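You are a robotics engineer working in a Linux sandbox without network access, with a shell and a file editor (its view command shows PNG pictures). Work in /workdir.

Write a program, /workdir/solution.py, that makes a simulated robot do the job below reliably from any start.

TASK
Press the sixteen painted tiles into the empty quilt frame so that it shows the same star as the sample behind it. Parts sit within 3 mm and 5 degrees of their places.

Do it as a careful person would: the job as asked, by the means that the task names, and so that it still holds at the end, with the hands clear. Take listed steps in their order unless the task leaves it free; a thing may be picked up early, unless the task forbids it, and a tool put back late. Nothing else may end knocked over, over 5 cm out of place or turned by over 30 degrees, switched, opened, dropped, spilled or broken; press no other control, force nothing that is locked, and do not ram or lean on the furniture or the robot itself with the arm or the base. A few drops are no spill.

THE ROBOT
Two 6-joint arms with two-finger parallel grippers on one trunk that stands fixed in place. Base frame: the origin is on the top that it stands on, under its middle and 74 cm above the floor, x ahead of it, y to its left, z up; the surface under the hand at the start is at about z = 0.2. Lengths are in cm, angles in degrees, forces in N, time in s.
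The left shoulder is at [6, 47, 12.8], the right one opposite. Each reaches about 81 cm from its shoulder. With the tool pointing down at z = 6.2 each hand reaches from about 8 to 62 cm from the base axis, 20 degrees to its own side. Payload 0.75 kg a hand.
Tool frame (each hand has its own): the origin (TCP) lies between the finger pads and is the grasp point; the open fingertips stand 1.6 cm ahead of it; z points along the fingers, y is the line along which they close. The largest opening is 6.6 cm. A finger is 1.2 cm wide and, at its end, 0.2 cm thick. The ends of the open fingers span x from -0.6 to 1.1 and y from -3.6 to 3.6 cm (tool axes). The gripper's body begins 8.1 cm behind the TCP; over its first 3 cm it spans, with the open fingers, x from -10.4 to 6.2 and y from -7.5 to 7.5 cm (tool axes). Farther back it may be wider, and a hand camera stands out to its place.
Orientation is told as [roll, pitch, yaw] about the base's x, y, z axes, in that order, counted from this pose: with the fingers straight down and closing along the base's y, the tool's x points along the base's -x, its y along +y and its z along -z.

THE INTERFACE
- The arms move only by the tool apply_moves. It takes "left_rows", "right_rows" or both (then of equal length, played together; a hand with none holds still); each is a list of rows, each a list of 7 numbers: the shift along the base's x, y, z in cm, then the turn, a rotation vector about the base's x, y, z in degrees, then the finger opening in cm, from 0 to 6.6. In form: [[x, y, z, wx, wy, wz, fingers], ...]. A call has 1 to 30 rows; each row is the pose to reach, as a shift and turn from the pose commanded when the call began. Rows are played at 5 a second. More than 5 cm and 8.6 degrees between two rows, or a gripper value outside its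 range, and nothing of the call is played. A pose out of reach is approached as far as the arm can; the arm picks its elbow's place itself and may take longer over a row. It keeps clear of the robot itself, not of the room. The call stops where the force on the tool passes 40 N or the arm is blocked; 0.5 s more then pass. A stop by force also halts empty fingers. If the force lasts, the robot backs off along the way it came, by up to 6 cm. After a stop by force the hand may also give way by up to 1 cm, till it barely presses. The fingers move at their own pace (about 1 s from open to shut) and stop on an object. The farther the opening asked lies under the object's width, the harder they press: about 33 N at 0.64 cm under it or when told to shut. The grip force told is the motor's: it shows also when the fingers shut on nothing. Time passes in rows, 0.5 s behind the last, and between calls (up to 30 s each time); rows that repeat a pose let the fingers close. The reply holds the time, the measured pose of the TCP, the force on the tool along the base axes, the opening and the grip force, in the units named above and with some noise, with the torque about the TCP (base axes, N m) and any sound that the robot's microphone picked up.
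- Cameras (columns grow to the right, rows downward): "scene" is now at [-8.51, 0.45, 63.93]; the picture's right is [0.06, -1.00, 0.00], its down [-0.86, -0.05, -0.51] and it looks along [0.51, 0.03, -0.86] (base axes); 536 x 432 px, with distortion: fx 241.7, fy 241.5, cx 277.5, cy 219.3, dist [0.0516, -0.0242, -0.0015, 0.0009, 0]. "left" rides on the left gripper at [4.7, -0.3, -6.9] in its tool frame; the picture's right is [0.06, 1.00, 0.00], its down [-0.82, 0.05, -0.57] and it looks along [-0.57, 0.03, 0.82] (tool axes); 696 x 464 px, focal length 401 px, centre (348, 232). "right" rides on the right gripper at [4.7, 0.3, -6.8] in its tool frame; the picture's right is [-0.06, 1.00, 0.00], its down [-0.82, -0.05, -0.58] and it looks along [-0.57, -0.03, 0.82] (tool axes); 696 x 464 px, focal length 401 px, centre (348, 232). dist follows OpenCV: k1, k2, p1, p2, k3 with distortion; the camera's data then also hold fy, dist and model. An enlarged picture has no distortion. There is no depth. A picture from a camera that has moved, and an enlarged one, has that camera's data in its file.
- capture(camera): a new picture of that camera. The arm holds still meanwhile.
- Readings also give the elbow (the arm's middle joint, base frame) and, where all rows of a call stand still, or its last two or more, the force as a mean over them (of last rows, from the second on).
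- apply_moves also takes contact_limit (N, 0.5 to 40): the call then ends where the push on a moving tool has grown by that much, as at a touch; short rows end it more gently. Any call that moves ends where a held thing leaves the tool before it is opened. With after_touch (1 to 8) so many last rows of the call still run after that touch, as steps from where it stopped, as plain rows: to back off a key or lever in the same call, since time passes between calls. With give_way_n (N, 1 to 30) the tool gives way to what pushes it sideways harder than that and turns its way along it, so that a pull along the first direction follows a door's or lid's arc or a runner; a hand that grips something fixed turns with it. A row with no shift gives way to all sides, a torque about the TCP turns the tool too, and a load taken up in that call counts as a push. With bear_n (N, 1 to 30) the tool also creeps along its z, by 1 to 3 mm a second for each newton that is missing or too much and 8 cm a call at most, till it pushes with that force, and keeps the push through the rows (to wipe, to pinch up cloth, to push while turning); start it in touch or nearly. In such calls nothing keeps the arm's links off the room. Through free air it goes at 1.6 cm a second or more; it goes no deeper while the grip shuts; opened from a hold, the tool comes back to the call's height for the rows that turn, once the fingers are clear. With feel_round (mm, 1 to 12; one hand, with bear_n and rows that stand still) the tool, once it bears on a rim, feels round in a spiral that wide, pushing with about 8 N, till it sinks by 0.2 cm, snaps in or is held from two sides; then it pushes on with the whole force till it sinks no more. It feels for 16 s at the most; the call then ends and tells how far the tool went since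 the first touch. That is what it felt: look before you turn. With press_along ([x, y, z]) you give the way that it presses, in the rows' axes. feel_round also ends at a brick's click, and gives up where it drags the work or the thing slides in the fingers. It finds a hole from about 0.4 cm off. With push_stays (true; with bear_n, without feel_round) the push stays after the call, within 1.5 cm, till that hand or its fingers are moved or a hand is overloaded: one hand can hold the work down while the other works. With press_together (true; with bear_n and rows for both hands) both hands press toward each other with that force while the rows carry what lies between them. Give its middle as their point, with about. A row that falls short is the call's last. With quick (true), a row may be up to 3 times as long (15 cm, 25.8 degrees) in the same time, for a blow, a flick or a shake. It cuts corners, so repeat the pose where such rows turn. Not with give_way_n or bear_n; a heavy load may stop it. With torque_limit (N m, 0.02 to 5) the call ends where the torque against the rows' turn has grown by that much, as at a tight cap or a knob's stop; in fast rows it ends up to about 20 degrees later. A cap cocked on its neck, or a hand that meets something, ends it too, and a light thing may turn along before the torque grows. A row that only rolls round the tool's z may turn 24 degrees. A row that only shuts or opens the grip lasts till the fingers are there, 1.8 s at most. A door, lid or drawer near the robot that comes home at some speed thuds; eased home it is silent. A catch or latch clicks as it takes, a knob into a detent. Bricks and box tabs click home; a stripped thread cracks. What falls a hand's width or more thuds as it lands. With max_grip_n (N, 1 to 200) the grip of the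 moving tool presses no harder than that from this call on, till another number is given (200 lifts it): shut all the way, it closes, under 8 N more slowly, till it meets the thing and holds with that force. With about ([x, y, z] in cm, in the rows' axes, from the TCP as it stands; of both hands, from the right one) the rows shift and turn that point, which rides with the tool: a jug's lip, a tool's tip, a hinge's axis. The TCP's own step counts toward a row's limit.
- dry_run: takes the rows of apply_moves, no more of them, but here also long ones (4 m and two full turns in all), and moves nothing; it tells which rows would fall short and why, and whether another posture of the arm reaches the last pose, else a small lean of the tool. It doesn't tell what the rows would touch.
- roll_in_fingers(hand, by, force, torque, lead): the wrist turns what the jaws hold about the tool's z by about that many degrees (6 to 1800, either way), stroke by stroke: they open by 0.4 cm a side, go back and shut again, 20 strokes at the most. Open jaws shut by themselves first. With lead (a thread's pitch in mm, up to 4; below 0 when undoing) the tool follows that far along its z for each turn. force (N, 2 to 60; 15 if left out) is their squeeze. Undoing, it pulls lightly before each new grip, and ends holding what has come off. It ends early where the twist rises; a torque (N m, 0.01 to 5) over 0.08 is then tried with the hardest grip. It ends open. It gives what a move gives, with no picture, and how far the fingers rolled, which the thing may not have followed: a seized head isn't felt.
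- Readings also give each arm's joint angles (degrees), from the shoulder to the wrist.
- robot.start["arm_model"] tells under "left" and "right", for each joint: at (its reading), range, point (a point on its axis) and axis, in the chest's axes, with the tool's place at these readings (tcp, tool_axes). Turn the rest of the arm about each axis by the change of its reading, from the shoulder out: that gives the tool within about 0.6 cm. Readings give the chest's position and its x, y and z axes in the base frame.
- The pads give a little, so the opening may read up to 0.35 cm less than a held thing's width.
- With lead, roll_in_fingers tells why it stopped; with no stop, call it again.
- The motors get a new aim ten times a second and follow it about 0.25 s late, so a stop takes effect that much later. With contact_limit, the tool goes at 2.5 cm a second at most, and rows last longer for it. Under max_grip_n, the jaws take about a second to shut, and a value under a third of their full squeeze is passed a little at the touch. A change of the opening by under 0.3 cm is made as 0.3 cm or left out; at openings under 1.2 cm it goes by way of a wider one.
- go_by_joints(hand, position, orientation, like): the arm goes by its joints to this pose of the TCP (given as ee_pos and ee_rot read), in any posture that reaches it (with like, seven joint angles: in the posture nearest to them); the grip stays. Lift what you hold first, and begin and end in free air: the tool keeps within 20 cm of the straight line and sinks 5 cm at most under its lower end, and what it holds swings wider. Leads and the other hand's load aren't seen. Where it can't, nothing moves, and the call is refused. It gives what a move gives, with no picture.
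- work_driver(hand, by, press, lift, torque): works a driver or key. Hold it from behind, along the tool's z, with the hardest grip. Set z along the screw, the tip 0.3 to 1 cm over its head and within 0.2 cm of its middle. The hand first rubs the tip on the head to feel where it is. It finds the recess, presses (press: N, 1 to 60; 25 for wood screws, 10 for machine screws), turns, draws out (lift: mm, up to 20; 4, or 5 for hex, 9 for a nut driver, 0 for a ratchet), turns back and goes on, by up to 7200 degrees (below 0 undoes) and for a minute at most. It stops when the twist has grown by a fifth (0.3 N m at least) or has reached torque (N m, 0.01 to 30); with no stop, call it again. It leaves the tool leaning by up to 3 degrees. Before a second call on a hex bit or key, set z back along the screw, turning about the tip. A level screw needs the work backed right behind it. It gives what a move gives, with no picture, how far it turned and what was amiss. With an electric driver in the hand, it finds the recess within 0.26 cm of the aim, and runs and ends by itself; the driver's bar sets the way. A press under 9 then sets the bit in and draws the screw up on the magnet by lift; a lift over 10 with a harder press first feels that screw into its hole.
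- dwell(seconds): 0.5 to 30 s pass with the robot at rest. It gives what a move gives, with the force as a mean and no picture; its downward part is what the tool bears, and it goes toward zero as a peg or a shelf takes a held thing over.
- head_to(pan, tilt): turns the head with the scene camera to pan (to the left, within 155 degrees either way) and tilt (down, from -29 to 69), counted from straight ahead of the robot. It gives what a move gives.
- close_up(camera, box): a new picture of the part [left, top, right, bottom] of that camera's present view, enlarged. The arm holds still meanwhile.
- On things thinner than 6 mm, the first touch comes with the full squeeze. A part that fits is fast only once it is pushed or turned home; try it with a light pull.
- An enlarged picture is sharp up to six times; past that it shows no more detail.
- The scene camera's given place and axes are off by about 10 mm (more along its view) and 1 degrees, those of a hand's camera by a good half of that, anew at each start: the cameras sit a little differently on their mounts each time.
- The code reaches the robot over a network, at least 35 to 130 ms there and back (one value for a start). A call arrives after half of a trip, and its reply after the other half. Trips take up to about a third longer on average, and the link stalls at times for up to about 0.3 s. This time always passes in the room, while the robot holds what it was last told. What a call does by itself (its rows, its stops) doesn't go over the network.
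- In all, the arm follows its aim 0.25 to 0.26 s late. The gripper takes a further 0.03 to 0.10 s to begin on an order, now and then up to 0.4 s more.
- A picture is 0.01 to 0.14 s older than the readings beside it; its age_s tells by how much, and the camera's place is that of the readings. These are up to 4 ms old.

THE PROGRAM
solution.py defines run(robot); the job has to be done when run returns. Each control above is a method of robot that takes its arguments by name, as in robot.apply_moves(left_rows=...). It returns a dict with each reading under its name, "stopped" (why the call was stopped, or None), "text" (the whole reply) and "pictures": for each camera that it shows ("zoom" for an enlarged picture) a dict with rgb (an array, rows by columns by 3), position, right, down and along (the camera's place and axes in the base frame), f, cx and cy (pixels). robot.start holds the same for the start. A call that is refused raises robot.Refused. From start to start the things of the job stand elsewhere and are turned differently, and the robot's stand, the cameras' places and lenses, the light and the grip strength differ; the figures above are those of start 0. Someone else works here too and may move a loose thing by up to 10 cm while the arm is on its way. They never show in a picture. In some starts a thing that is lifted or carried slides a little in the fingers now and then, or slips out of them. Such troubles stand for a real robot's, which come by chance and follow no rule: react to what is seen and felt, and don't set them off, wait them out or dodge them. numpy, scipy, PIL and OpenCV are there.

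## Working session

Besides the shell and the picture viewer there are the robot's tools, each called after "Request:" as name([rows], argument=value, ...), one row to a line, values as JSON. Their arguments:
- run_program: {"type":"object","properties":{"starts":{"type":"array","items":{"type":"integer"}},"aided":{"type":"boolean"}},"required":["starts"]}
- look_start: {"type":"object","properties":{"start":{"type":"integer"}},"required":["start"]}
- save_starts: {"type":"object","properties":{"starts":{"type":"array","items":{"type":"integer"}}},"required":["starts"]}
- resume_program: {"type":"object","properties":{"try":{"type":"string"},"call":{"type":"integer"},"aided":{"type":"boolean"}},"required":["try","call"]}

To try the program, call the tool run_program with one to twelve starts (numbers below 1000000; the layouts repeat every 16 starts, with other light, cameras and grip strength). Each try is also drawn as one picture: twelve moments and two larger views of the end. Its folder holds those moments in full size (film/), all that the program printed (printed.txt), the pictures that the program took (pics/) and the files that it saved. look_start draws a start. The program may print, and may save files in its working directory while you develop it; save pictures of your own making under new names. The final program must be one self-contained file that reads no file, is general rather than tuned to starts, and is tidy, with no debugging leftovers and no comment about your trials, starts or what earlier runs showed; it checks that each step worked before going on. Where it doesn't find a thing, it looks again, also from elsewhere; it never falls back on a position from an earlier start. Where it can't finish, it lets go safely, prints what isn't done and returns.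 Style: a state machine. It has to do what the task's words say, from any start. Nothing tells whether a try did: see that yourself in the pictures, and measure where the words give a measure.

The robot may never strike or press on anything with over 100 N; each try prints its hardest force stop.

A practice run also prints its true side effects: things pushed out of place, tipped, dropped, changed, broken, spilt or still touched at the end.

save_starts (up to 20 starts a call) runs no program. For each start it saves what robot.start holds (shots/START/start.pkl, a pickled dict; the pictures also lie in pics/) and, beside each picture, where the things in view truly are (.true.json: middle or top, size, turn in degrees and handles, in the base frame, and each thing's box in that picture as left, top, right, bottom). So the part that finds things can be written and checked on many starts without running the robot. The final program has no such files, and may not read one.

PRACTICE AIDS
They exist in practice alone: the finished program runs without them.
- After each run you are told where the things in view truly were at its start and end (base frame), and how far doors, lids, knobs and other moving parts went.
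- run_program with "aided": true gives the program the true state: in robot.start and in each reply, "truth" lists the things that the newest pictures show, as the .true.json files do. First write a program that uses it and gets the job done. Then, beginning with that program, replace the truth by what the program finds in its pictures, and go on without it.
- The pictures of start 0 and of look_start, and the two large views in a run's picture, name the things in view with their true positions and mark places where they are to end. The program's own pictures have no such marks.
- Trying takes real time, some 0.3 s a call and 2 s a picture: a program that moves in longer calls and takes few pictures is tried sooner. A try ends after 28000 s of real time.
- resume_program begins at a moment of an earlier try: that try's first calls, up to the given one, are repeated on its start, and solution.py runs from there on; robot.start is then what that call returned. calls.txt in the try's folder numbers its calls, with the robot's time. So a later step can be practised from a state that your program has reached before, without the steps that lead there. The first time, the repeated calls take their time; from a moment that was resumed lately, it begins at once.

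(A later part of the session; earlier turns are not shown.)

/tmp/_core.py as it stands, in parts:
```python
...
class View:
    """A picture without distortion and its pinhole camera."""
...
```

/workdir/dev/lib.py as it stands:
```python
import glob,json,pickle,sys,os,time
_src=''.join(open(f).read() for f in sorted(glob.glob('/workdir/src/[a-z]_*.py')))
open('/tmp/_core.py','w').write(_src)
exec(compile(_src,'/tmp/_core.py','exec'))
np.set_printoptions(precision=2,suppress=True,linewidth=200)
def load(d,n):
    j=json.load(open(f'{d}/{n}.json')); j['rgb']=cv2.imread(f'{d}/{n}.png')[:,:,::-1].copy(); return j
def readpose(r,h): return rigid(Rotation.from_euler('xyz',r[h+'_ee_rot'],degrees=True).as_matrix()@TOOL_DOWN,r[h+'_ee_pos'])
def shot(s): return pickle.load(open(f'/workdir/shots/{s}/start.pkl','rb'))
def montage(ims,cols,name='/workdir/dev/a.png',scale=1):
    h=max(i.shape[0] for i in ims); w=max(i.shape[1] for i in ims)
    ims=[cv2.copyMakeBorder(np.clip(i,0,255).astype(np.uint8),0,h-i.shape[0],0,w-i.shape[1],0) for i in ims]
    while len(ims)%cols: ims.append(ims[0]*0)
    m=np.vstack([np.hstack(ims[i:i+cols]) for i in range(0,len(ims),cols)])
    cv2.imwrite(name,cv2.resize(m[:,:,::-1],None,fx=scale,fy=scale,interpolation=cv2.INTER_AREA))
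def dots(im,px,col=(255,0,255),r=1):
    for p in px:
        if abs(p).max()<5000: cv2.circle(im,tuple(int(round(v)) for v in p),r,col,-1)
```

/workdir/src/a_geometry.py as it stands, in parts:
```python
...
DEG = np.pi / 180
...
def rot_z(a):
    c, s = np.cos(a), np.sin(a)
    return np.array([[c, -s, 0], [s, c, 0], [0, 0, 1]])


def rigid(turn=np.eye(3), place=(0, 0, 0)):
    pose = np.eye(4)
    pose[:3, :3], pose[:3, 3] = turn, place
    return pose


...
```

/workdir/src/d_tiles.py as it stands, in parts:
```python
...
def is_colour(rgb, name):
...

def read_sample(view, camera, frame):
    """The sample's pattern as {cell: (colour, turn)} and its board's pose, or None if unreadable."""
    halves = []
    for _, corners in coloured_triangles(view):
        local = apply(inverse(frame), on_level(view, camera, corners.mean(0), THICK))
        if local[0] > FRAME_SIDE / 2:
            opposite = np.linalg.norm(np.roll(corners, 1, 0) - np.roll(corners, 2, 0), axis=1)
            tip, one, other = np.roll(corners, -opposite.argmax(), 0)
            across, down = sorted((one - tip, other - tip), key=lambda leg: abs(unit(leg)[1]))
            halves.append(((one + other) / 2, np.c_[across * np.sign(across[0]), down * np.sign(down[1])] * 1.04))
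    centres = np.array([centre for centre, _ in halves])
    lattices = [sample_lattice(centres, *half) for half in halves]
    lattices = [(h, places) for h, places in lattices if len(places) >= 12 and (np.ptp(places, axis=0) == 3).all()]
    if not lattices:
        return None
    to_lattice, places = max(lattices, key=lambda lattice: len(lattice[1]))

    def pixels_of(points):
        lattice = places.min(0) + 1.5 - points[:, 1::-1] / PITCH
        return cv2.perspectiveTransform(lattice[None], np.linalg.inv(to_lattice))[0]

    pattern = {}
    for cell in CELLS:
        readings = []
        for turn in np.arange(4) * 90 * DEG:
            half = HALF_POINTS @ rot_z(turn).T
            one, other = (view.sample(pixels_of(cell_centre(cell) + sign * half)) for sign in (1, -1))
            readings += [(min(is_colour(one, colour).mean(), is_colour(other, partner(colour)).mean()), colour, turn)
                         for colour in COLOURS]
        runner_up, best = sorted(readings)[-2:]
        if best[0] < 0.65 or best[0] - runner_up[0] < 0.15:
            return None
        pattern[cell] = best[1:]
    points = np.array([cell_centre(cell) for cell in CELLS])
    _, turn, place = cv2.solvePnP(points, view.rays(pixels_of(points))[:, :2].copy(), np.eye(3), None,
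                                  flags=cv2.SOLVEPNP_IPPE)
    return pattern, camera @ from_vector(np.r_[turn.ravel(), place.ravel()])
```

View /workdir/runs/013_start0/film.png

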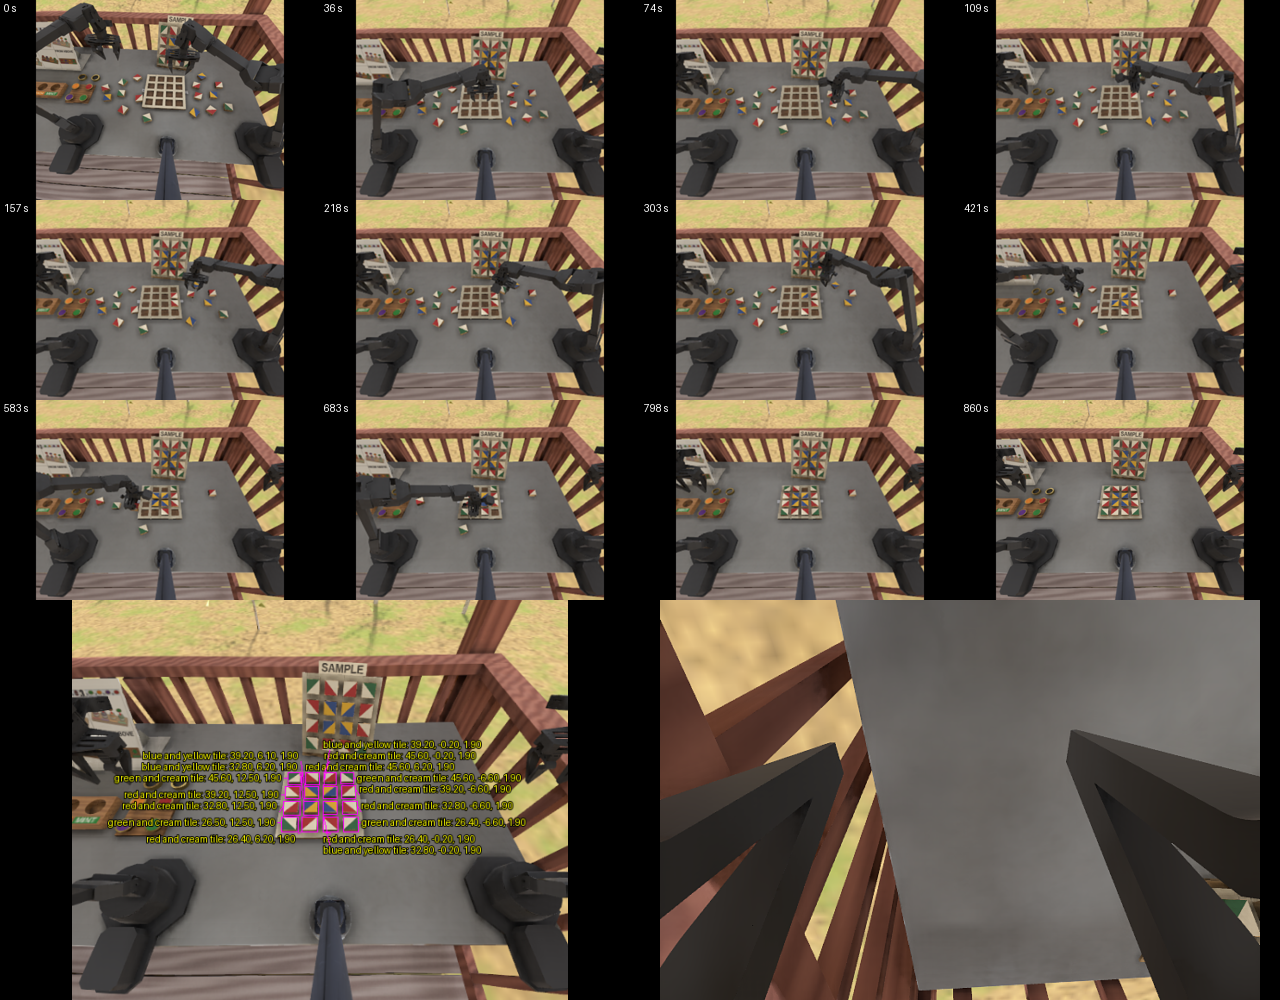

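```bash
cd /workdir; ls runs/013_start0 runs/013_start0/pics | tail -30; cat dev/pics.py
```

```text
442_left.json
442_left.png
448_left.json
448_left.png
460_left.json
460_left.png
468_left.json
468_left.png
471_left.json
471_left.png
478_left.json
478_left.png
489_left.json
489_left.png
499_right.json
499_right.png
502_right.json
502_right.png
509_right.json
509_right.png
520_right.json
520_right.png
529_scene.json
529_scene.png
530_zoom.json
530_zoom.png
531_zoom.json
531_zoom.png
532_zoom.json
532_zoom.png
exec(open('/workdir/dev/lib.py').read())
d=sys.argv[1]; names=sorted(n for n in os.listdir(d+'/pics') if n.endswith('png'))
if len(sys.argv)<3: print(names); sys.exit()
sel=[names[int(a)] if a.startswith('-') else [n for n in names if n.startswith(a)][0] for a in sys.argv[3:]]
ims=[]
for n in sel:
    im=cv2.imread(d+'/pics/'+n)[:,:,::-1].copy(); cv2.putText(im,n,(5,im.shape[0]-8),0,.6,(255,255,0),2); ims.append(im)
montage(ims,min(3,len(ims)),scale=float(sys.argv[2]))
```

Request:
run_program(starts=[1,2,3,4])

```text
start 1: the program ran to its end; ended at 929 s after 529 calls; force stops 0; side effects: none; picture: runs/014_start1/film.png
truly, at the start (base frame, cm): green and cream tile middle [17.9, 23.8, 1.0], turned -99.0 degrees; green and cream tile middle [9.4, -32.5, 1.0], turned -118.0 degrees; green and cream tile middle [46.4, 27.1, 1.0], turned 97.0 degrees; green and cream tile middle [26.1, 31.0, 1.0], turned 91.0 degrees; red and cream tile middle [20.0, -30.4, 1.0], turned -17.0 degrees; red and cream tile middle [45.7, -14.9, 1.0], turned 32.0 degrees; red and cream tile middle [19.5, 32.0, 1.0], turned -84.0 degrees; red and cream tile middle [26.8, 23.3, 1.0], turned -175.0 degrees; red and cream tile middle [34.2, 31.0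, 1.0], turned 79.0 degrees; red and cream tile middle [34.9, 22.7, 1.0], turned -100.0 degrees; red and cream tile middle [33.6, -36.5, 1.0], turned 161.0 degrees; red and cream tile middle [34.9, -17.6, 1.0], turned 44.0 degrees; blue and yellow tile middle [27.6, -29.5, 1.0], turned 92.0 degrees; blue and yellow tile middle [33.4, 44.7, 1.0], turned -126.0 degrees; blue and yellow tile middle [42.1, -26.2, 1.0], turned -105.0 degrees; blue and yellow tile middle [19.1, -15.8, 1.0], turned 72.0 degrees
truly, at the end (base frame, cm): green and cream tile middle [21.5, 12.5, 1.9], turned -90.0 degrees; green and cream tile middle [40.6, -6.5, 1.9], turned 90.0 degrees; green and cream tile middle [40.6, 12.6, 1.9], turned -180.0 degrees; green and cream tile middle [21.5, -6.6, 1.9], turned 0.0 degrees; red and cream tile middle [34.2, -6.5, 1.9], turned 180.0 degrees; red and cream tile middle [21.5, -0.2, 1.9], turned 90.0 degrees; red and cream tile middle [34.2, 12.5, 1.9], turned 90.0 degrees; red and cream tile middle [27.9, 12.5, 1.9], turned 0.0 degrees; red and cream tile middle [40.6, 6.1, 1.9], turned -90.0 degrees; red and cream tile middle [21.5, 6.1, 1.9], turned 180.0 degrees; red and cream tile middle [40.6, -0.2, 1.9], turned -1.0 degrees; red and cream tile middle [27.8, -6.5, 1.9], turned -90.0 degrees; blue and yellow tile middle [34.2, -0.2, 1.9], turned 0.0 degrees; blue and yellow tile middle [34.2, 6.1, 1.9], turned 90.0 degrees; blue and yellow tile middle [27.8, -0.2, 1.9], turned -90.0 degrees; blue and yellow tile middle [27.9, 6.2, 1.9], turned 180.0 degrees
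All sixteen tiles are home and match the sample.

start 2: the program ran to its end; ended at 974 s after 529 calls; force stops 0; side effects: none; picture: runs/014_start2/film.png
truly, at the start (base frame, cm): green and cream tile middle [13.7, 10.6, 1.0], turned -143.0 degrees; green and cream tile middle [16.0, -27.7, 1.0], turned -179.0 degrees; green and cream tile middle [50.8, 23.3, 1.0], turned 104.0 degrees; green and cream tile middle [45.3, 31.0, 1.0], turned 71.0 degrees; red and cream tile middle [22.7, -33.9, 1.0], turned 177.0 degrees; red and cream tile middle [41.1, -22.0, 1.0], turned -1.0 degrees; red and cream tile middle [19.6, 27.6, 1.0], turned -74.0 degrees; red and cream tile middle [25.3, 15.8, 1.0], turned -171.0 degrees; red and cream tile middle [32.4, 28.9, 1.0], turned -97.0 degrees; red and cream tile middle [51.1, 14.0, 1.0], turned -132.0 degrees; red and cream tile middle [33.1, -42.1, 1.0], turned 168.0 degrees; red and cream tile middle [31.3, -22.5, 1.0], turned -90.0 degrees; blue and yellow tile middle [30.4, -33.9, 1.0], turned 66.0 degrees; blue and yellow tile middle [32.8, 37.0, 1.0], turned -80.0 degrees; blue and yellow tile middle [44.9, -31.7, 1.0], turned 109.0 degrees; blue and yellow tile middle [18.8, -17.9, 1.0], turned 48.0 degrees
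truly, at the end (base frame, cm): green and cream tile middle [45.6, -11.6, 1.9], turned 90.0 degrees; green and cream tile middle [26.4, -11.6, 1.9], turned 0.0 degrees; green and cream tile middle [26.4, 7.5, 1.9], turned -90.0 degrees; green and cream tile middle [45.6, 7.5, 1.9], turned -180.0 degrees; red and cream tile middle [39.2, -11.6, 1.9], turned 180.0 degrees; red and cream tile middle [45.6, -5.2, 1.9], turned 0.0 degrees; red and cream tile middle [39.2, 7.5, 1.9], turned 90.0 degrees; red and cream tile middle [32.9, 7.5, 1.9], turned 0.0 degrees; red and cream tile middle [45.6, 1.1, 1.9], turned -90.0 degrees; red and cream tile middle [26.5, 1.2, 1.9], turned -180.0 degrees; red and cream tile middle [32.8, -11.6, 1.9], turned -90.0 degrees; red and cream tile middle [26.4, -5.2, 1.9], turned 90.0 degrees; blue and yellow tile middle [32.8, 1.2, 1.9], turned 180.0 degrees; blue and yellow tile middle [39.2, 1.1, 1.9], turned 90.0 degrees; blue and yellow tile middle [39.2, -5.2, 1.9], turned 0.0 degrees; blue and yellow tile middle [32.8, -5.2, 1.9], turned -90.0 degrees
All sixteen tiles are home and match the sample.

start 3: the program ran to its end; ended at 1040 s after 567 calls; force stops 0; side effects: none; picture: runs/014_start3/film.png
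truly, at the start (base frame, cm): green and cream tile middle [20.0, 20.0, 1.0], turned -87.0 degrees; green and cream tile middle [17.5, -38.0, 1.0], turned -127.0 degrees; green and cream tile middle [43.3, 27.1, 1.0], turned -5.0 degrees; green and cream tile middle [33.0, 27.2, 1.0], turned -90.0 degrees; red and cream tile middle [13.5, -29.8, 1.0], turned -9.0 degrees; red and cream tile middle [45.2, -18.6, 1.0], turned 4.0 degrees; red and cream tile middle [22.4, 26.7, 1.0], turned -97.0 degrees; red and cream tile middle [30.4, 17.7, 1.0], turned -156.0 degrees; red and cream tile middle [33.0, 37.3, 1.0], turned -118.0 degrees; red and cream tile middle [40.6, 18.2, 1.0], turned -167.0 degrees; red and cream tile middle [44.1, -40.3, 1.0], turned 141.0 degrees; red and cream tile middle [38.1, -22.5, 1.0], turned -88.0 degrees; blue and yellow tile middle [27.4, -31.5, 1.0], turned 93.0 degrees; blue and yellow tile middle [24.8, 36.4, 1.0], turned -73.0 degrees; blue and yellow tile middle [38.4, -30.4, 1.0], turned -59.0 degrees; blue and yellow tile middle [13.5, -20.3, 1.0], turned -62.0 degrees
truly, at the end (base frame, cm): green and cream tile middle [45.6, 7.5, 1.9], turned 180.0 degrees; green and cream tile middle [45.6, -11.5, 1.9], turned 90.0 degrees; green and cream tile middle [26.4, 7.6, 1.9], turned -90.0 degrees; green and cream tile middle [26.4, -11.6, 1.9], turned 0.0 degrees; red and cream tile middle [39.2, -11.6, 1.9], turned 180.0 degrees; red and cream tile middle [32.8, -11.6, 1.9], turned -90.0 degrees; red and cream tile middle [39.2, 7.5, 1.9], turned 90.0 degrees; red and cream tile middle [45.6, 1.1, 1.9], turned -90.0 degrees; red and cream tile middle [32.8, 7.5, 1.9], turned 0.0 degrees; red and cream tile middle [26.4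, 1.2, 1.9], turned -180.0 degrees; red and cream tile middle [26.5, -5.2, 1.9], turned 90.0 degrees; red and cream tile middle [45.6, -5.2, 1.9], turned 0.0 degrees; blue and yellow tile middle [39.2, -5.2, 1.9], turned 0.0 degrees; blue and yellow tile middle [39.2, 1.2, 1.9], turned 90.0 degrees; blue and yellow tile middle [32.8, -5.2, 1.9], turned -90.0 degrees; blue and yellow tile middle [32.9, 1.2, 1.9], turned 180.0 degrees
All sixteen tiles are home and match the sample.

start 4: the program ran to its end; ended at 952 s after 499 calls; force stops 0; side effects: none; picture: runs/014_start4/film.png
truly, at the start (base frame, cm): green and cream tile middle [12.7, 13.8, 1.0], turned -103.0 degrees; green and cream tile middle [14.3, -30.5, 1.0], turned -128.0 degrees; green and cream tile middle [43.9, 29.6, 1.0], turned 93.0 degrees; green and cream tile middle [26.1, 15.7, 1.0], turned -93.0 degrees; red and cream tile middle [24.9, -31.8, 1.0], turned 2.0 degrees; red and cream tile middle [41.2, -24.5, 1.0], turned 2.0 degrees; red and cream tile middle [30.3, 28.0, 1.0], turned -82.0 degrees; red and cream tile middle [33.9, 16.3, 1.0], turned -175.0 degrees; red and cream tile middle [46.7, 38.9, 1.0], turned 23.0 degrees; red and cream tile middle [42.7, 15.4, 1.0], turned -91.0 degrees; red and cream tile middle [35.3, -39.9, 1.0], turned -177.0 degrees; red and cream tile middle [19.3, -9.3, 1.0], turned -75.0 degrees; blue and yellow tile middle [33.2, -26.4, 1.0], turned 78.0 degrees; blue and yellow tile middle [23.3, 35.7, 1.0], turned -87.0 degrees; blue and yellow tile middle [49.8, -26.7, 1.0], turned -153.0 degrees; blue and yellow tile middle [17.4, -18.8, 1.0], turned 67.0 degrees
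truly, at the end (base frame, cm): green and cream tile middle [26.4, 7.5, 1.9], turned -90.0 degrees; green and cream tile middle [45.6, -11.5, 1.9], turned 90.0 degrees; green and cream tile middle [26.4, -11.6, 1.9], turned 0.0 degrees; green and cream tile middle [45.6, 7.5, 1.9], turned 180.0 degrees; red and cream tile middle [45.6, -5.2, 1.9], turned 0.0 degrees; red and cream tile middle [39.2, -11.5, 1.9], turned 180.0 degrees; red and cream tile middle [26.4, 1.2, 1.9], turned 180.0 degrees; red and cream tile middle [32.9, 7.5, 1.9], turned 0.0 degrees; red and cream tile middle [45.6, 1.1, 1.9], turned -90.0 degrees; red and cream tile middle [39.2, 7.5, 1.9], turned 90.0 degrees; red and cream tile middle [26.5, -5.2, 1.9], turned 90.0 degrees; red and cream tile middle [32.8, -11.5, 1.9], turned -90.0 degrees; blue and yellow tile middle [39.2, -5.2, 1.9], turned 0.0 degrees; blue and yellow tile middle [39.2, 1.2, 1.9], turned 90.0 degrees; blue and yellow tile middle [32.8, -5.2, 1.9], turned -90.0 degrees; blue and yellow tile middle [32.8, 1.2, 1.9], turned 180.0 degrees
All sixteen tiles are home and match the sample.
```

```bash
cd /workdir; ls runs | tail -6; for s in 1 2 3 4; do echo "== $s"; grep -E "^[A-Z]" runs/014_start$s/trace.txt | awk '{print $1}' | sort | uniq -c | tr '\n' ' '; echo; grep -E "STOPPED|REFUSED|INTERR|TEXT|job|False" runs/014_start$s/trace.txt | cut -c1-150; done
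```

```text
012_start0
013_start0
014_start1
014_start2
014_start3
014_start4
== 1
     19 APPROACH       2 CALIBRATE      18 CARRY       1 FINISH      19 GRIP      16 INSERT      21 PLAN      16 PRESS       2 RECOVER      16 RELEASE       7 SURVEY 
  frame [ 0.    0.   -1.25 32.56  2.7   1.55] board False filled 0 doubts {}
  frame [ 0.    0.   -1.25 32.56  2.7   1.55] board False filled 0 doubts {}
  job right red [ 20.77 -30.55   1.91] -> (1, 3) lean 0 effort 0.0+0.0 cpu 0.3
  job right blue [ 43.03 -26.79   1.91] -> (2, 2) lean 0 effort 0.0+0.0 cpu 0.3
  job right red [ 36.06 -18.01   1.9 ] -> (2, 3) lean 0 effort 0.0+0.0 cpu 0.2
  job right red [ 46.93 -15.57   1.91] -> (3, 2) lean 0 effort 0.1+0.0 cpu 0.2
  job right blue [ 28.38 -29.82   1.9 ] -> (1, 2) lean 10 effort 0.0+0.0 cpu 0.2
  job right blue [ 37.62 -30.82   1.9 ] -> (1, 2) lean 10 effort 0.0+0.0 cpu 0.3
  job right blue [ 20.11 -15.94   1.91] -> (2, 1) lean 10 effort 0.1+0.5 cpu 0.2
  job right red [ 34.4  -36.72   2.11] -> (0, 2) lean 10 effort 0.0+0.8 cpu 0.2
  job right green [ 10.19 -32.4    1.9 ] -> (0, 3) lean 19 effort 0.3+0.0 cpu 0.2
  job left red [21.65 32.05  1.91] -> (1, 0) lean 0 effort 0.0+0.0 cpu 0.2
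  job left red [28.74 23.17  1.92] -> (2, 0) lean 0 effort 0.0+0.0 cpu 0.2
  job left green [19.91 23.78  1.91] -> (3, 0) lean 0 effort 0.0+0.0 cpu 0.1
  job left red [36.8  22.38  2.  ] -> (3, 1) lean 0 effort 0.0+0.0 cpu 0.1
   STOPPED stopped in row 7 (left hand): the held thing left the tool; the commanded pose is now the measured one
   TEXT stopped in row 7 (left hand): the held thing left the tool; the commanded pose is now the measured one
   INTERRUPTED stopped in row 7 (left hand): the held thing left the tool; the commanded pose is now the measured one
  job left red [37.42 22.12  1.91] -> (3, 1) lean 0 effort 0.0+0.0 cpu 0.1
  job left red [36.38 30.65  1.93] -> (0, 1) lean 0 effort 0.0+0.1 cpu 0.1
   STOPPED stopped in row 7 (left hand): the held thing left the tool; the commanded pose is now the measured one
   TEXT stopped in row 7 (left hand): the held thing left the tool; the commanded pose is now the measured one
   INTERRUPTED stopped in row 7 (left hand): the held thing left the tool; the commanded pose is now the measured one
  job left red [36.87 30.85  1.91] -> (0, 1) lean 0 effort 0.0+0.1 cpu 0.1
  job left blue [35.85 44.39  1.9 ] -> (1, 1) lean 0 effort 0.4+0.0 cpu 0.1
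  frame False 0.5 69 [-0.32  0.01  0.05  0.03  0.05  0.04]
  job left green [48.45 26.5   1.9 ] -> (0, 0) lean 10 effort 0.0+0.0 cpu 0.1
  job left green [28.3  30.89  1.91] -> (3, 3) lean 10 effort 0.1+0.0 cpu 0.0
== 2
     18 APPROACH       2 CALIBRATE      18 CARRY       1 FINISH      18 GRIP      17 INSERT      20 PLAN      16 PRESS       1 RECOVER      17 RELEASE       3 SURVEY 
  frame False 0.12 56 [-1.33  1.12 -2.31  0.12  0.05  0.21]
  frame False 0.23 85 [-1.69 -1.9   0.78 -0.85 -0.53 -0.45]
  job right red [ 23.71 -33.48   1.92] -> (1, 3) lean 0 effort 0.0+0.0 cpu 0.3
  job right blue [ 19.89 -17.4    1.9 ] -> (2, 2) lean 0 effort 0.0+0.0 cpu 0.3
  job right red [ 34.08 -41.72   1.91] -> (2, 3) lean 0 effort 0.0+0.0 cpu 0.3
  job right red [ 32.37 -22.08   1.92] -> (3, 2) lean 0 effort 0.0+0.0 cpu 0.3
  job right green [ 16.99 -27.19   1.9 ] -> (3, 3) lean 0 effort 0.0+0.0 cpu 0.2
  job right blue [ 45.94 -31.33   1.9 ] -> (1, 2) lean 0 effort 0.0+0.0 cpu 0.2
  job right blue [ 31.44 -33.41   1.86] -> (2, 1) lean 10 effort 0.0+0.0 cpu 0.2
  job right green [14.9  11.16  1.91] -> (0, 3) lean 10 effort 0.4+0.0 cpu 0.2
  job right red [ 42.17 -21.57   1.91] -> (0, 2) lean 10 effort 0.0+0.5 cpu 0.2
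  job left red [20.95 28.2   1.91] -> (1, 0) lean 0 effort 0.0+0.0 cpu 0.2
  job left red [26.56 16.39  1.92] -> (2, 0) lean 0 effort 0.0+0.0 cpu 0.1
  job left blue [34.13 37.57  1.91] -> (1, 1) lean 10 effort 0.0+0.1 cpu 0.1
   STOPPED stopped in row 6 (left hand): the held thing left the tool; the commanded pose is now the measured one
   TEXT stopped in row 6 (left hand): the held thing left the tool; the commanded pose is now the measured one
   INTERRUPTED stopped in row 6 (left hand): the held thing left the tool; the commanded pose is now the measured one
  job left blue [34.49 37.02  1.91] -> (1, 1) lean 10 effort 0.0+0.1 cpu 0.1
  job left green [46.62 31.44  1.91] -> (0, 0) lean 10 effort 0.1+0.1 cpu 0.1
  job left green [52.12 23.73  1.9 ] -> (3, 0) lean 0 effort 0.9+0.0 cpu 0.1
  job left red [33.87 29.42  1.94] -> (0, 1) lean 19 effort 0.0+1.1 cpu 0.1
  job left red [46.79  1.38  3.05] -> (0, 1) lean 19 effort 0.9+1.0 cpu 0.1
  job left red [52.36 14.46  1.92] -> (3, 1) lean 10 effort 2.0+0.0 cpu 0.0
== 3
     20 APPROACH       2 CALIBRATE      19 CARRY       1 FINISH      19 GRIP      17 INSERT      22 PLAN      16 PRESS       3 RECOVER      16 RELEASE       6 SURVEY 
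  job right blue [ 13.32 -17.89   1.91] -> (1, 2) lean 0 effort 0.0+0.0 cpu 0.3
   STOPPED stopped in row 8 (right hand): the held thing left the tool; the commanded pose is now the measured one
   TEXT stopped in row 8 (right hand): the held thing left the tool; the commanded pose is now the measured one
   INTERRUPTED stopped in row 8 (right hand): the held thing left the tool; the commanded pose is now the measured one
  job right blue [ 13.29 -17.62   1.9 ] -> (1, 2) lean 0 effort 0.0+0.0 cpu 0.3
  job right blue [ 27.38 -28.9    1.9 ] -> (1, 2) lean 0 effort 0.0+0.0 cpu 0.4
  job right red [ 13.46 -27.41   1.91] -> (1, 3) lean 0 effort 0.0+0.0 cpu 0.4
  job right blue [ 38.44 -27.56   1.91] -> (2, 2) lean 0 effort 0.0+0.0 cpu 0.3
  job right red [ 44.96 -15.62   1.91] -> (2, 3) lean 0 effort 0.0+0.0 cpu 0.3
   STOPPED stopped in row 5 (right hand): the held thing left the tool; the commanded pose is now the measured one
   TEXT stopped in row 5 (right hand): the held thing left the tool; the commanded pose is now the measured one
   INTERRUPTED stopped in row 5 (right hand): the held thing left the tool; the commanded pose is now the measured one
  job right red [32.29 -8.34  3.45] -> (2, 3) lean 0 effort 0.0+0.0 cpu 0.3
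  job right red [ 44.29 -37.53   1.9 ] -> (3, 2) lean 0 effort 0.0+0.0 cpu 0.2
  job right blue [  7.97 -15.76   1.91] -> (2, 1) lean 10 effort 0.0+0.0 cpu 0.2
  job right red [ 37.93 -19.71   1.92] -> (0, 2) lean 10 effort 0.0+0.2 cpu 0.2
  job right green [ 17.52 -35.56   1.9 ] -> (0, 3) lean 10 effort 0.4+0.0 cpu 0.2
  job left red [21.43 29.39  1.92] -> (1, 0) lean 0 effort 0.0+0.0 cpu 0.1
  job left red [32.02 40.13  1.91] -> (2, 0) lean 0 effort 0.0+0.0 cpu 0.2
  job left green [42.45 30.08  1.91] -> (3, 0) lean 0 effort 0.0+0.0 cpu 0.1
  job left red [39.89 21.22  1.93] -> (3, 1) lean 0 effort 0.0+0.0 cpu 0.1
  frame False 0.59 134 [ 0.06  0.04  0.   -0.02 -0.    0.  ]
  job left green [19.18 22.69  1.92] -> (0, 0) lean 10 effort 0.0+0.0 cpu 0.1
  frame False 0.96 23 [ 0.2   0.01 -0.09 -0.    0.08 -0.04]
  job left blue [23.81 38.99  1.9 ] -> (1, 1) lean 10 effort 0.0+0.1 cpu 0.1
  job left red [29.57 20.54  1.92] -> (0, 1) lean 19 effort 0.0+0.9 cpu 0.0
   STOPPED stopped in row 9 (left hand): the held thing left the tool; the commanded pose is now the measured one
   TEXT stopped in row 9 (left hand): the held thing left the tool; the commanded pose is now the measured one
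   INTERRUPTED stopped in row 9 (left hand): the held thing left the tool; the commanded pose is now the measured one
  job left red [35.78 19.11  1.91] -> (0, 1) lean 19 effort 0.2+0.9 cpu 0.0
  job left green [32.18 30.08  1.91] -> (3, 3) lean 19 effort 0.0+1.4 cpu 0.0
== 4
     16 APPROACH       2 CALIBRATE      16 CARRY       1 FINISH      16 GRIP      16 INSERT      18 PLAN      16 PRESS      16 RELEASE       2 SURVEY 
  job right blue [ 32.69 -26.67   1.9 ] -> (1, 2) lean 0 effort 0.0+0.0 cpu 0.3
  job right red [ 40.73 -24.72   1.92] -> (1, 3) lean 0 effort 0.0+0.0 cpu 0.2
  job right red [18.71 -9.52  1.92] -> (2, 3) lean 0 effort 0.0+0.0 cpu 0.2
  job right red [ 34.85 -40.14   1.91] -> (3, 2) lean 0 effort 0.0+0.0 cpu 0.2
  job right green [ 13.79 -30.91   1.9 ] -> (0, 3) lean 0 effort 0.2+0.0 cpu 0.2
  job right blue [ 16.85 -19.03   1.9 ] -> (2, 1) lean 10 effort 0.0+0.0 cpu 0.2
  job right blue [ 49.33 -26.9    1.91] -> (2, 2) lean 0 effort 0.5+0.0 cpu 0.2
  job right red [ 24.42 -32.1    1.91] -> (0, 2) lean 10 effort 0.0+0.4 cpu 0.2
  job left red [42.1  15.31  1.92] -> (1, 0) lean 0 effort 0.0+0.0 cpu 0.2
  job left red [33.52 15.99  1.9 ] -> (2, 0) lean 0 effort 0.0+0.0 cpu 0.1
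  job left green [12.05 13.55  1.91] -> (3, 0) lean 0 effort 0.0+0.0 cpu 0.1
  job left red [29.57 27.85  1.93] -> (3, 1) lean 0 effort 0.0+0.0 cpu 0.1
  job left green [25.46 15.46  1.91] -> (0, 0) lean 10 effort 0.0+0.0 cpu 0.1
  job left blue [22.5  35.5   1.91] -> (1, 1) lean 10 effort 0.0+0.2 cpu 0.1
  job left red [46.01 38.87  1.92] -> (0, 1) lean 19 effort 0.0+0.8 cpu 0.0
  job left green [43.17 29.51  1.91] -> (3, 3) lean 19 effort 0.0+1.4 cpu 0.0
```

```bash
cd /workdir; python3 dev/pics.py runs/013_start0 1.0 529 530
```

```text
(no output)
```

```bash
cd /workdir; for d in runs/013_start0 runs/014_start*; do echo $d; stat -c '%y %n' $d/printed.txt $d/trace.txt $d/film.png; ls -lt --time-style=full-iso $d/pics | sed -n '2p;$p'; done; ls -l --time-style=full-iso solution.py; nproc
```

```text
runs/013_start0
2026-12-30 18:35:50.307187537 +0000 runs/013_start0/printed.txt
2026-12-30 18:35:50.303187536 +0000 runs/013_start0/trace.txt
1970-01-01 00:00:00.000000000 +0000 runs/013_start0/film.png
-rw-r--r-- 1 agent agent    194 1970-01-01 00:00:00.000000000 +0000 000_left.json
-rw-r--r-- 1 agent agent 366046 1970-01-01 00:00:00.000000000 +0000 532_zoom.png
runs/014_start1
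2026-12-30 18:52:21.819234937 +0000 runs/014_start1/printed.txt
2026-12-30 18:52:21.819234937 +0000 runs/014_start1/trace.txt
1970-01-01 00:00:00.000000000 +0000 runs/014_start1/film.png
-rw-r--r-- 1 agent agent    194 1970-01-01 00:00:00.000000000 +0000 000_left.json
-rw-r--r-- 1 agent agent 322784 1970-01-01 00:00:00.000000000 +0000 582_zoom.png
runs/014_start2
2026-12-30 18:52:43.723235984 +0000 runs/014_start2/printed.txt
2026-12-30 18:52:43.723235984 +0000 runs/014_start2/trace.txt
1970-01-01 00:00:00.000000000 +0000 runs/014_start2/film.png
-rw-r--r-- 1 agent agent    192 1970-01-01 00:00:00.000000000 +0000 000_left.json
-rw-r--r-- 1 agent agent 300144 1970-01-01 00:00:00.000000000 +0000 581_zoom.png
runs/014_start3
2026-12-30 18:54:00.339239647 +0000 runs/014_start3/printed.txt
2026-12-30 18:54:00.339239647 +0000 runs/014_start3/trace.txt
1970-01-01 00:00:00.000000000 +0000 runs/014_start3/film.png
-rw-r--r-- 1 agent agent    192 1970-01-01 00:00:00.000000000 +0000 000_left.json
-rw-r--r-- 1 agent agent 353314 1970-01-01 00:00:00.000000000 +0000 622_zoom.png
runs/014_start4
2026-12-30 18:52:23.991235041 +0000 runs/014_start4/printed.txt
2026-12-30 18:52:23.987235041 +0000 runs/014_start4/trace.txt
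1970-01-01 00:00:00.000000000 +0000 runs/014_start4/film.png
-rw-r--r-- 1 agent agent    195 1970-01-01 00:00:00.000000000 +0000 000_left.json
-rw-r--r-- 1 agent agent 291934 1970-01-01 00:00:00.000000000 +0000 552_zoom.png
-rw-r--r-- 1 agent agent 75579 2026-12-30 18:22:19.263715182 +0000 solution.py
2
```

View /workdir/dev/a.png

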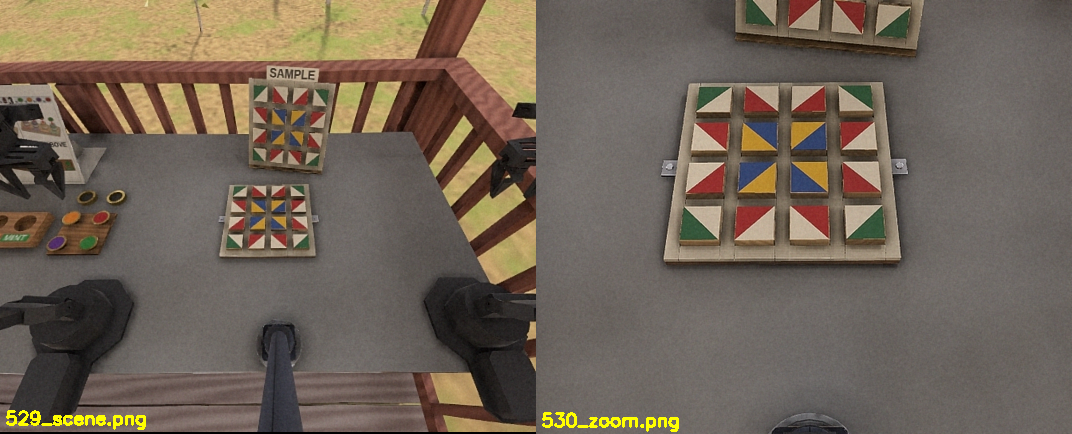

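```bash
cd /workdir; head -16 runs/014_start1/trace.txt | cut -c1-200; echo ....; head -20 runs/014_start2/trace.txt | cut -c1-200; echo ...; grep -n -A42 "job left red \[33.87" runs/014_start2/trace.txt | cut -c1-160; ls runs/014_start1/pics | grep png | head -16 | tr '\n' ' '
python3 - <<'E'
exec(open('/workdir/dev/lib.py').read())
a=cv2.imread('runs/013_start0/pics/529_scene.png')[60:265,205:345,::-1]
a=cv2.resize(a,None,fx=2.3,fy=2.3,interpolation=cv2.INTER_CUBIC)
n=sorted(x for x in os.listdir('runs/014_start1/pics') if 'zoom.png' in x)
ims=[a]+[cv2.imread('runs/014_start1/pics/'+x)[:,:,::-1] for x in (n[1],n[3],n[5])]
H=max(i.shape[0] for i in ims)
cv2.imwrite('dev/a.png',np.hstack([np.pad(i,((0,H-i.shape[0]),(0,0),(0,0))) for i in ims])[:,:,::-1])
E
```

```text
SURVEY t=0 call=0
     miss [-0.12  0.08  0.72] 20
  frame [ 0.    0.   -1.25 32.56  2.7   1.55] board False filled 0 doubts {}
  loose 0 
SURVEY t=9 call=6
  frame [ 0.    0.   -1.25 32.56  2.7   1.55] board False filled 0 doubts {}
  loose 0 
SURVEY t=15 call=12
  frame [ 0.    0.   -1.25 32.56  2.7   1.55] board [  0.15 -61.14  -0.46  58.92   5.75  13.8 ] filled 0 doubts {}
  loose 16 g(20,24,1.9|1.0) g(28,31,1.9|1.0) r(36,-18,1.9|1.0) r(47,-16,1.9|1.0) g(10,-32,1.9|1.0) r(36,31,1.9|0.9) r(34,-37,1.9|0.9) g(48,27,1.9|0.9) r(22,32,1.9|0.9) r(29,23,1.9|0.9) b(20,-16,1.9|0.
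CALIBRATE t=20 call=20
     miss [-0.17  0.11 -0.54] 16
  frame True 0.61 317 [ 2.83 -0.58  4.29  1.26 -0.2  -0.43]
  frame True 0.99 406 [ 0.21  0.2  -0.04 -0.16 -0.08 -0.01]
  frame True 1.0 442 [ 0.03 -0.03  0.07  0.02  0.01  0.04]
  friction [0.26 1.   0.52 0.14 0.06 0.24] offsets [-0.08 -0.07  0.01 -2.23 -2.18  3.83]
....
SURVEY t=0 call=0
     miss [-0.34  0.    0.64] 19
  frame [ 0.    0.   -0.31 37.21 -1.55  1.55] board [ -9.18 -61.63 -14.78  60.5   -7.61  13.98] filled 0 doubts {}
  loose 16 g(47,31,1.9|1.0) g(17,-27,1.9|1.0) r(21,28,1.9|1.0) r(34,29,1.9|1.0) r(52,14,1.9|0.9) r(42,-22,1.9|0.9) r(27,16,1.9|0.9) g(15,11,1.9|0.9) g(52,24,1.9|0.9) r(34,-42,1.9|0.9) b(34,38,1.9|0.9)
CALIBRATE t=10 call=8
     miss [-0.02  0.24 -0.65] 18
  frame False 0.12 56 [-1.33  1.12 -2.31  0.12  0.05  0.21]
  frame False 0.23 85 [-1.69 -1.9   0.78 -0.85 -0.53 -0.45]
  frame True 0.06 27 [-0.47 -0.31 -0.38  1.01  0.13 -0.67]
  frame True 0.98 447 [-0.11  0.52 -0.02 -0.26 -0.07  0.04]
  frame True 1.0 523 [ 0.14 -0.01  0.02  0.02  0.03 -0.03]
  friction [0.25 0.93 0.42 0.2  0.06 0.31] offsets [ 0.69 -0.01 -0.67 -3.43 -1.75 -2.78]
CALIBRATE t=50 call=25
     miss [-0.1  -0.5   0.99] 20
     miss [ 0.02 -0.35 -0.62] 17
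  frame True 0.24 121 [-1.35  0.67  0.2   0.71  1.33 -0.87]
  frame True 1.0 391 [ 0.09 -0.2   0.05  0.02 -0.03  0.05]
  frame True 1.0 433 [-0.03  0.03 -0.05 -0.05 -0.   -0.05]
  friction [0.3  0.79 0.27 0.16 0.12 0.33] offsets [-0.36  0.16 -0.47 -0.11 -0.29  0.21]
PLAN t=81 call=39
...
374:  job left red [33.87 29.42  1.94] -> (0, 1) lean 19 effort 0.0+1.1 cpu 0.1
375-APPROACH t=832 call=444
376-     miss [-0.33 -0.35  0.52] 14
377-  tiles 1 0.82 [-8.34  0.57  0.13 -0.06  0.12  0.32] z=2.26
378-GRIP t=836 call=446
379-  tiles 1 0.76 [-0.37  0.14 -0.28  0.06  0.03 -0.21] z=2.05
380-CARRY t=844 call=452
381-     miss [ 0.23  0.16 -1.19] 14
382-  held True [ 6.22 -0.22  0.14  0.04 -0.06 -0.05] 4.59
383-  frame True 0.74 79 [-1.31 -0.41 -0.42 -0.07  0.25  0.01]
384-INSERT t=850 call=455
385-     [-6.16  5.72 -0.39 -0.26 -0.16  0.58]
386-     [-6.48  6.75 -0.12 -0.52 -0.22  0.97]
387-     [-6.26  6.58 -0.16 -0.26 -0.2   0.18]
388-     [-6.25  6.67 -0.05 -0.32 -0.22  0.11]
389-     [-7.11  7.36  0.13 -0.08  0.01  0.19]
390-     [-0.84  1.31  0.08 -0.12  0.   -0.37]
391-     [-0.5   0.88 -0.09 -0.12 -0.01 -0.39]
392-RELEASE t=863 call=462
393-  frame True 0.73 109 [-0.53 -0.43 -0.11  0.02  0.06 -0.08]
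394-  tiles 4 0.87 [-8.48  1.32 -0.24 -0.22  0.04  0.26] z=3.05
395-  lies [-8.48  1.32 -0.24 -0.22  0.04  0.26]
396-PLAN t=868 call=466
397-  job left red [46.79  1.38  3.05] -> (0, 1) lean 19 effort 0.9+1.0 cpu 0.1
398-APPROACH t=868 call=466
399-  frame True 0.78 121 [-0.37 -0.31 -0.05  0.02  0.04 -0.07]
400-  tiles 4 0.80 [-0.01  0.09  0.01  0.01  0.01 -0.05] z=3.00
401-GRIP t=870 call=468
402-  tiles 3 0.80 [ 7.06 -0.52  0.09  0.06 -0.05 -0.07] z=2.93
403-CARRY t=878 call=474
404-  held True [-0.71 -0.19 -0.02 -0.08  0.02  0.02] 4.49
405-  frame True 0.72 80 [-0.98 -0.21 -0.1  -0.06  0.06  0.12]
406-INSERT t=882 call=477
407-     [-6.51  6.09  0.07 -0.16 -0.38  0.98]
408-     [-6.36  6.95 -0.19 -0.42 -0.24  0.28]
409-     [-6.52  7.16 -0.1  -0.47 -0.29  0.29]
410-     [-6.6   7.36 -0.13 -0.52 -0.31  0.28]
411-     [-7.4   8.06  0.19 -0.18 -0.02 -0.06]
412-     [-7.65  8.48  0.17 -0.19 -0.03 -0.03]
413-     [-7.9   8.79  0.23 -0.18 -0.02  0.02]
414-     [-2.11  2.77 -0.15 -0.11  0.06 -0.39]
415-     [-0.83  1.43 -0.38 -0.2  -0.03 -0.56]
416-RELEASE t=898 call=486
000_left.png 000_right.png 000_scene.png 005_scene.png 006_zoom.png 007_zoom.png 012_scene.png 013_zoom.png 014_zoom.png 019_scene.png 020_zoom.png 021_zoom.png 022_zoom.png 023_zoom.png 026_left.png 036_left.png 
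```

View /workdir/dev/a.png

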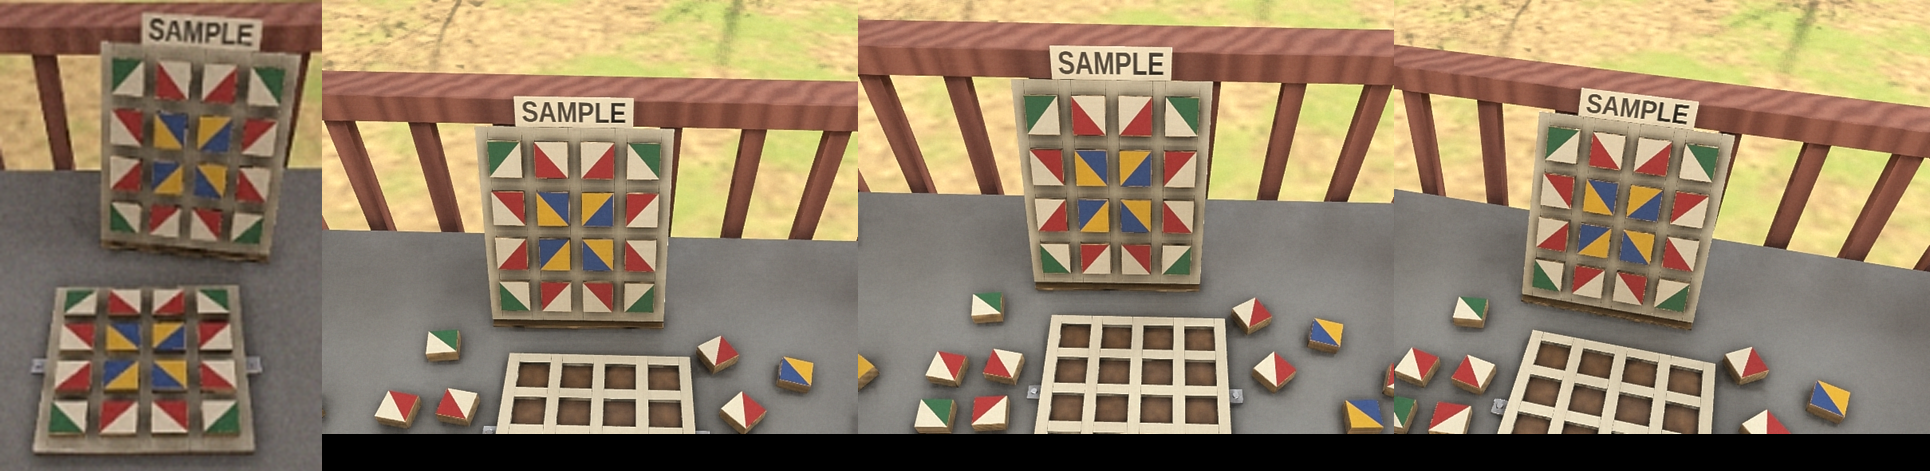

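```bash
cd /workdir; cat dev/lib.py; cat > dev/s1.py <<'E'
exec(open('/workdir/dev/lib.py').read())
import inspect
d='runs/014_start1/pics/'
frame=rigid(rot_z(-1.25*DEG),(32.56,2.7,1.55))
for n in ('007_zoom','014_zoom','021_zoom'):
    v=load(d+n+'.png') if False else None
E
ls dev
```

```text
import glob,json,pickle,sys,os,time
_src=''.join(open(f).read() for f in sorted(glob.glob('/workdir/src/[a-z]_*.py')))
open('/tmp/_core.py','w').write(_src)
exec(compile(_src,'/tmp/_core.py','exec'))
np.set_printoptions(precision=2,suppress=True,linewidth=200)
def load(d,n):
    j=json.load(open(f'{d}/{n}.json')); j['rgb']=cv2.imread(f'{d}/{n}.png')[:,:,::-1].copy(); return j
def readpose(r,h): return rigid(Rotation.from_euler('xyz',r[h+'_ee_rot'],degrees=True).as_matrix()@TOOL_DOWN,r[h+'_ee_pos'])
def shot(s): return pickle.load(open(f'/workdir/shots/{s}/start.pkl','rb'))
def montage(ims,cols,name='/workdir/dev/a.png',scale=1):
    h=max(i.shape[0] for i in ims); w=max(i.shape[1] for i in ims)
    ims=[cv2.copyMakeBorder(np.clip(i,0,255).astype(np.uint8),0,h-i.shape[0],0,w-i.shape[1],0) for i in ims]
    while len(ims)%cols: ims.append(ims[0]*0)
    m=np.vstack([np.hstack(ims[i:i+cols]) for i in range(0,len(ims),cols)])
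    cv2.imwrite(name,cv2.resize(m[:,:,::-1],None,fx=scale,fy=scale,interpolation=cv2.INTER_AREA))
def dots(im,px,col=(255,0,255),r=1):
    for p in px:
        if abs(p).max()<5000: cv2.circle(im,tuple(int(round(v)) for v in p),r,col,-1)
a.png
b.png
build.sh
cal1.pkl
cal1.py
cal2.py
cal3.py
col.py
exp_dry.py
exp_fric.py
exp_ins.py
exp_ins2.py
exp_ins3.py
exp_ins4.py
exp_survey.py
fr1.py
fr2.py
fr3.py
fr4.py
fr5.py
geo.py
kin.py
lib.py
m_left_0.png
m_left_1.png
m_left_2.png
m_left_3.png
m_right_0.png
m_right_1.png
m_right_2.png
m_right_3.png
m_scene_0.png
m_scene_1.png
m_scene_2.png
m_scene_3.png
mont.py
pics.py
q1.py
q2.py
q3.py
s1.py
surv.py
tips.py
tips2.py
tips3.py
trace.py
```

```bash
cd /workdir; cat > dev/s1.py <<'E'
exec(open('/workdir/dev/lib.py').read())
d='runs/014_start1/pics'
frame=rigid(rot_z(-1.25*DEG),(32.56,2.7,1.55))
src=open('src/d_tiles.py').read()
src=src[src.index('def read_sample'):].replace("    if not lattices:","    print('halves',len(halves),[len(p) for h,p in lattices])\n    if not lattices:").replace("        if best[0] < 0.65","        print(cell,round(best[0],2),round(runner_up[0],2),best[1],end='; ')\n        if best[0] < 0.65")
exec(src)
ims=[]
for n in ('007_zoom','014_zoom','021_zoom'):
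    v=View(load(d,n)); r=read_sample(v,v.pose,frame); print(r is not None)
    im=v.rgb.copy(); im[is_colour(v.rgb,'cream')]=(255,0,255); im[is_colour(v.rgb,'yellow')]=(0,255,255); ims.append(im)
montage(ims,3)
E
python3 dev/s1.py
```

```text
halves 18 [16, 16]
(0, 0) 1.0 0.36 green; (0, 1) 1.0 0.44 red; (0, 2) 1.0 0.44 red; (0, 3) 0.8 0.44 green; (1, 0) 1.0 0.44 red; (1, 1) 0.98 0.44 blue; (1, 2) 0.82 0.36 blue; (1, 3) 1.0 0.36 red; (2, 0) 1.0 0.44 red; (2, 1) 1.0 0.36 blue; (2, 2) 0.89 0.42 blue; (2, 3) 1.0 0.44 red; (3, 0) 1.0 0.44 green; (3, 1) 1.0 0.44 red; (3, 2) 1.0 0.44 red; (3, 3) 0.62 0.36 green; False
halves 18 [16, 16]
(0, 0) 1.0 0.44 green; (0, 1) 1.0 0.44 red; (0, 2) 1.0 0.44 red; (0, 3) 0.96 0.44 green; (1, 0) 1.0 0.44 red; (1, 1) 1.0 0.44 blue; (1, 2) 0.82 0.36 blue; (1, 3) 1.0 0.36 red; (2, 0) 1.0 0.44 red; (2, 1) 1.0 0.36 blue; (2, 2) 0.91 0.38 blue; (2, 3) 1.0 0.44 red; (3, 0) 0.98 0.44 green; (3, 1) 1.0 0.38 red; (3, 2) 1.0 0.44 red; (3, 3) 0.62 0.36 green; False
halves 18 [16, 16]
(0, 0) 1.0 0.36 green; (0, 1) 1.0 0.44 red; (0, 2) 1.0 0.44 red; (0, 3) 0.89 0.44 green; (1, 0) 1.0 0.44 red; (1, 1) 0.8 0.44 blue; (1, 2) 0.8 0.36 blue; (1, 3) 1.0 0.36 red; (2, 0) 1.0 0.44 red; (2, 1) 1.0 0.36 blue; (2, 2) 1.0 0.36 blue; (2, 3) 1.0 0.44 red; (3, 0) 1.0 0.44 green; (3, 1) 1.0 0.36 red; (3, 2) 1.0 0.44 red; (3, 3) 0.67 0.38 green; True
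```

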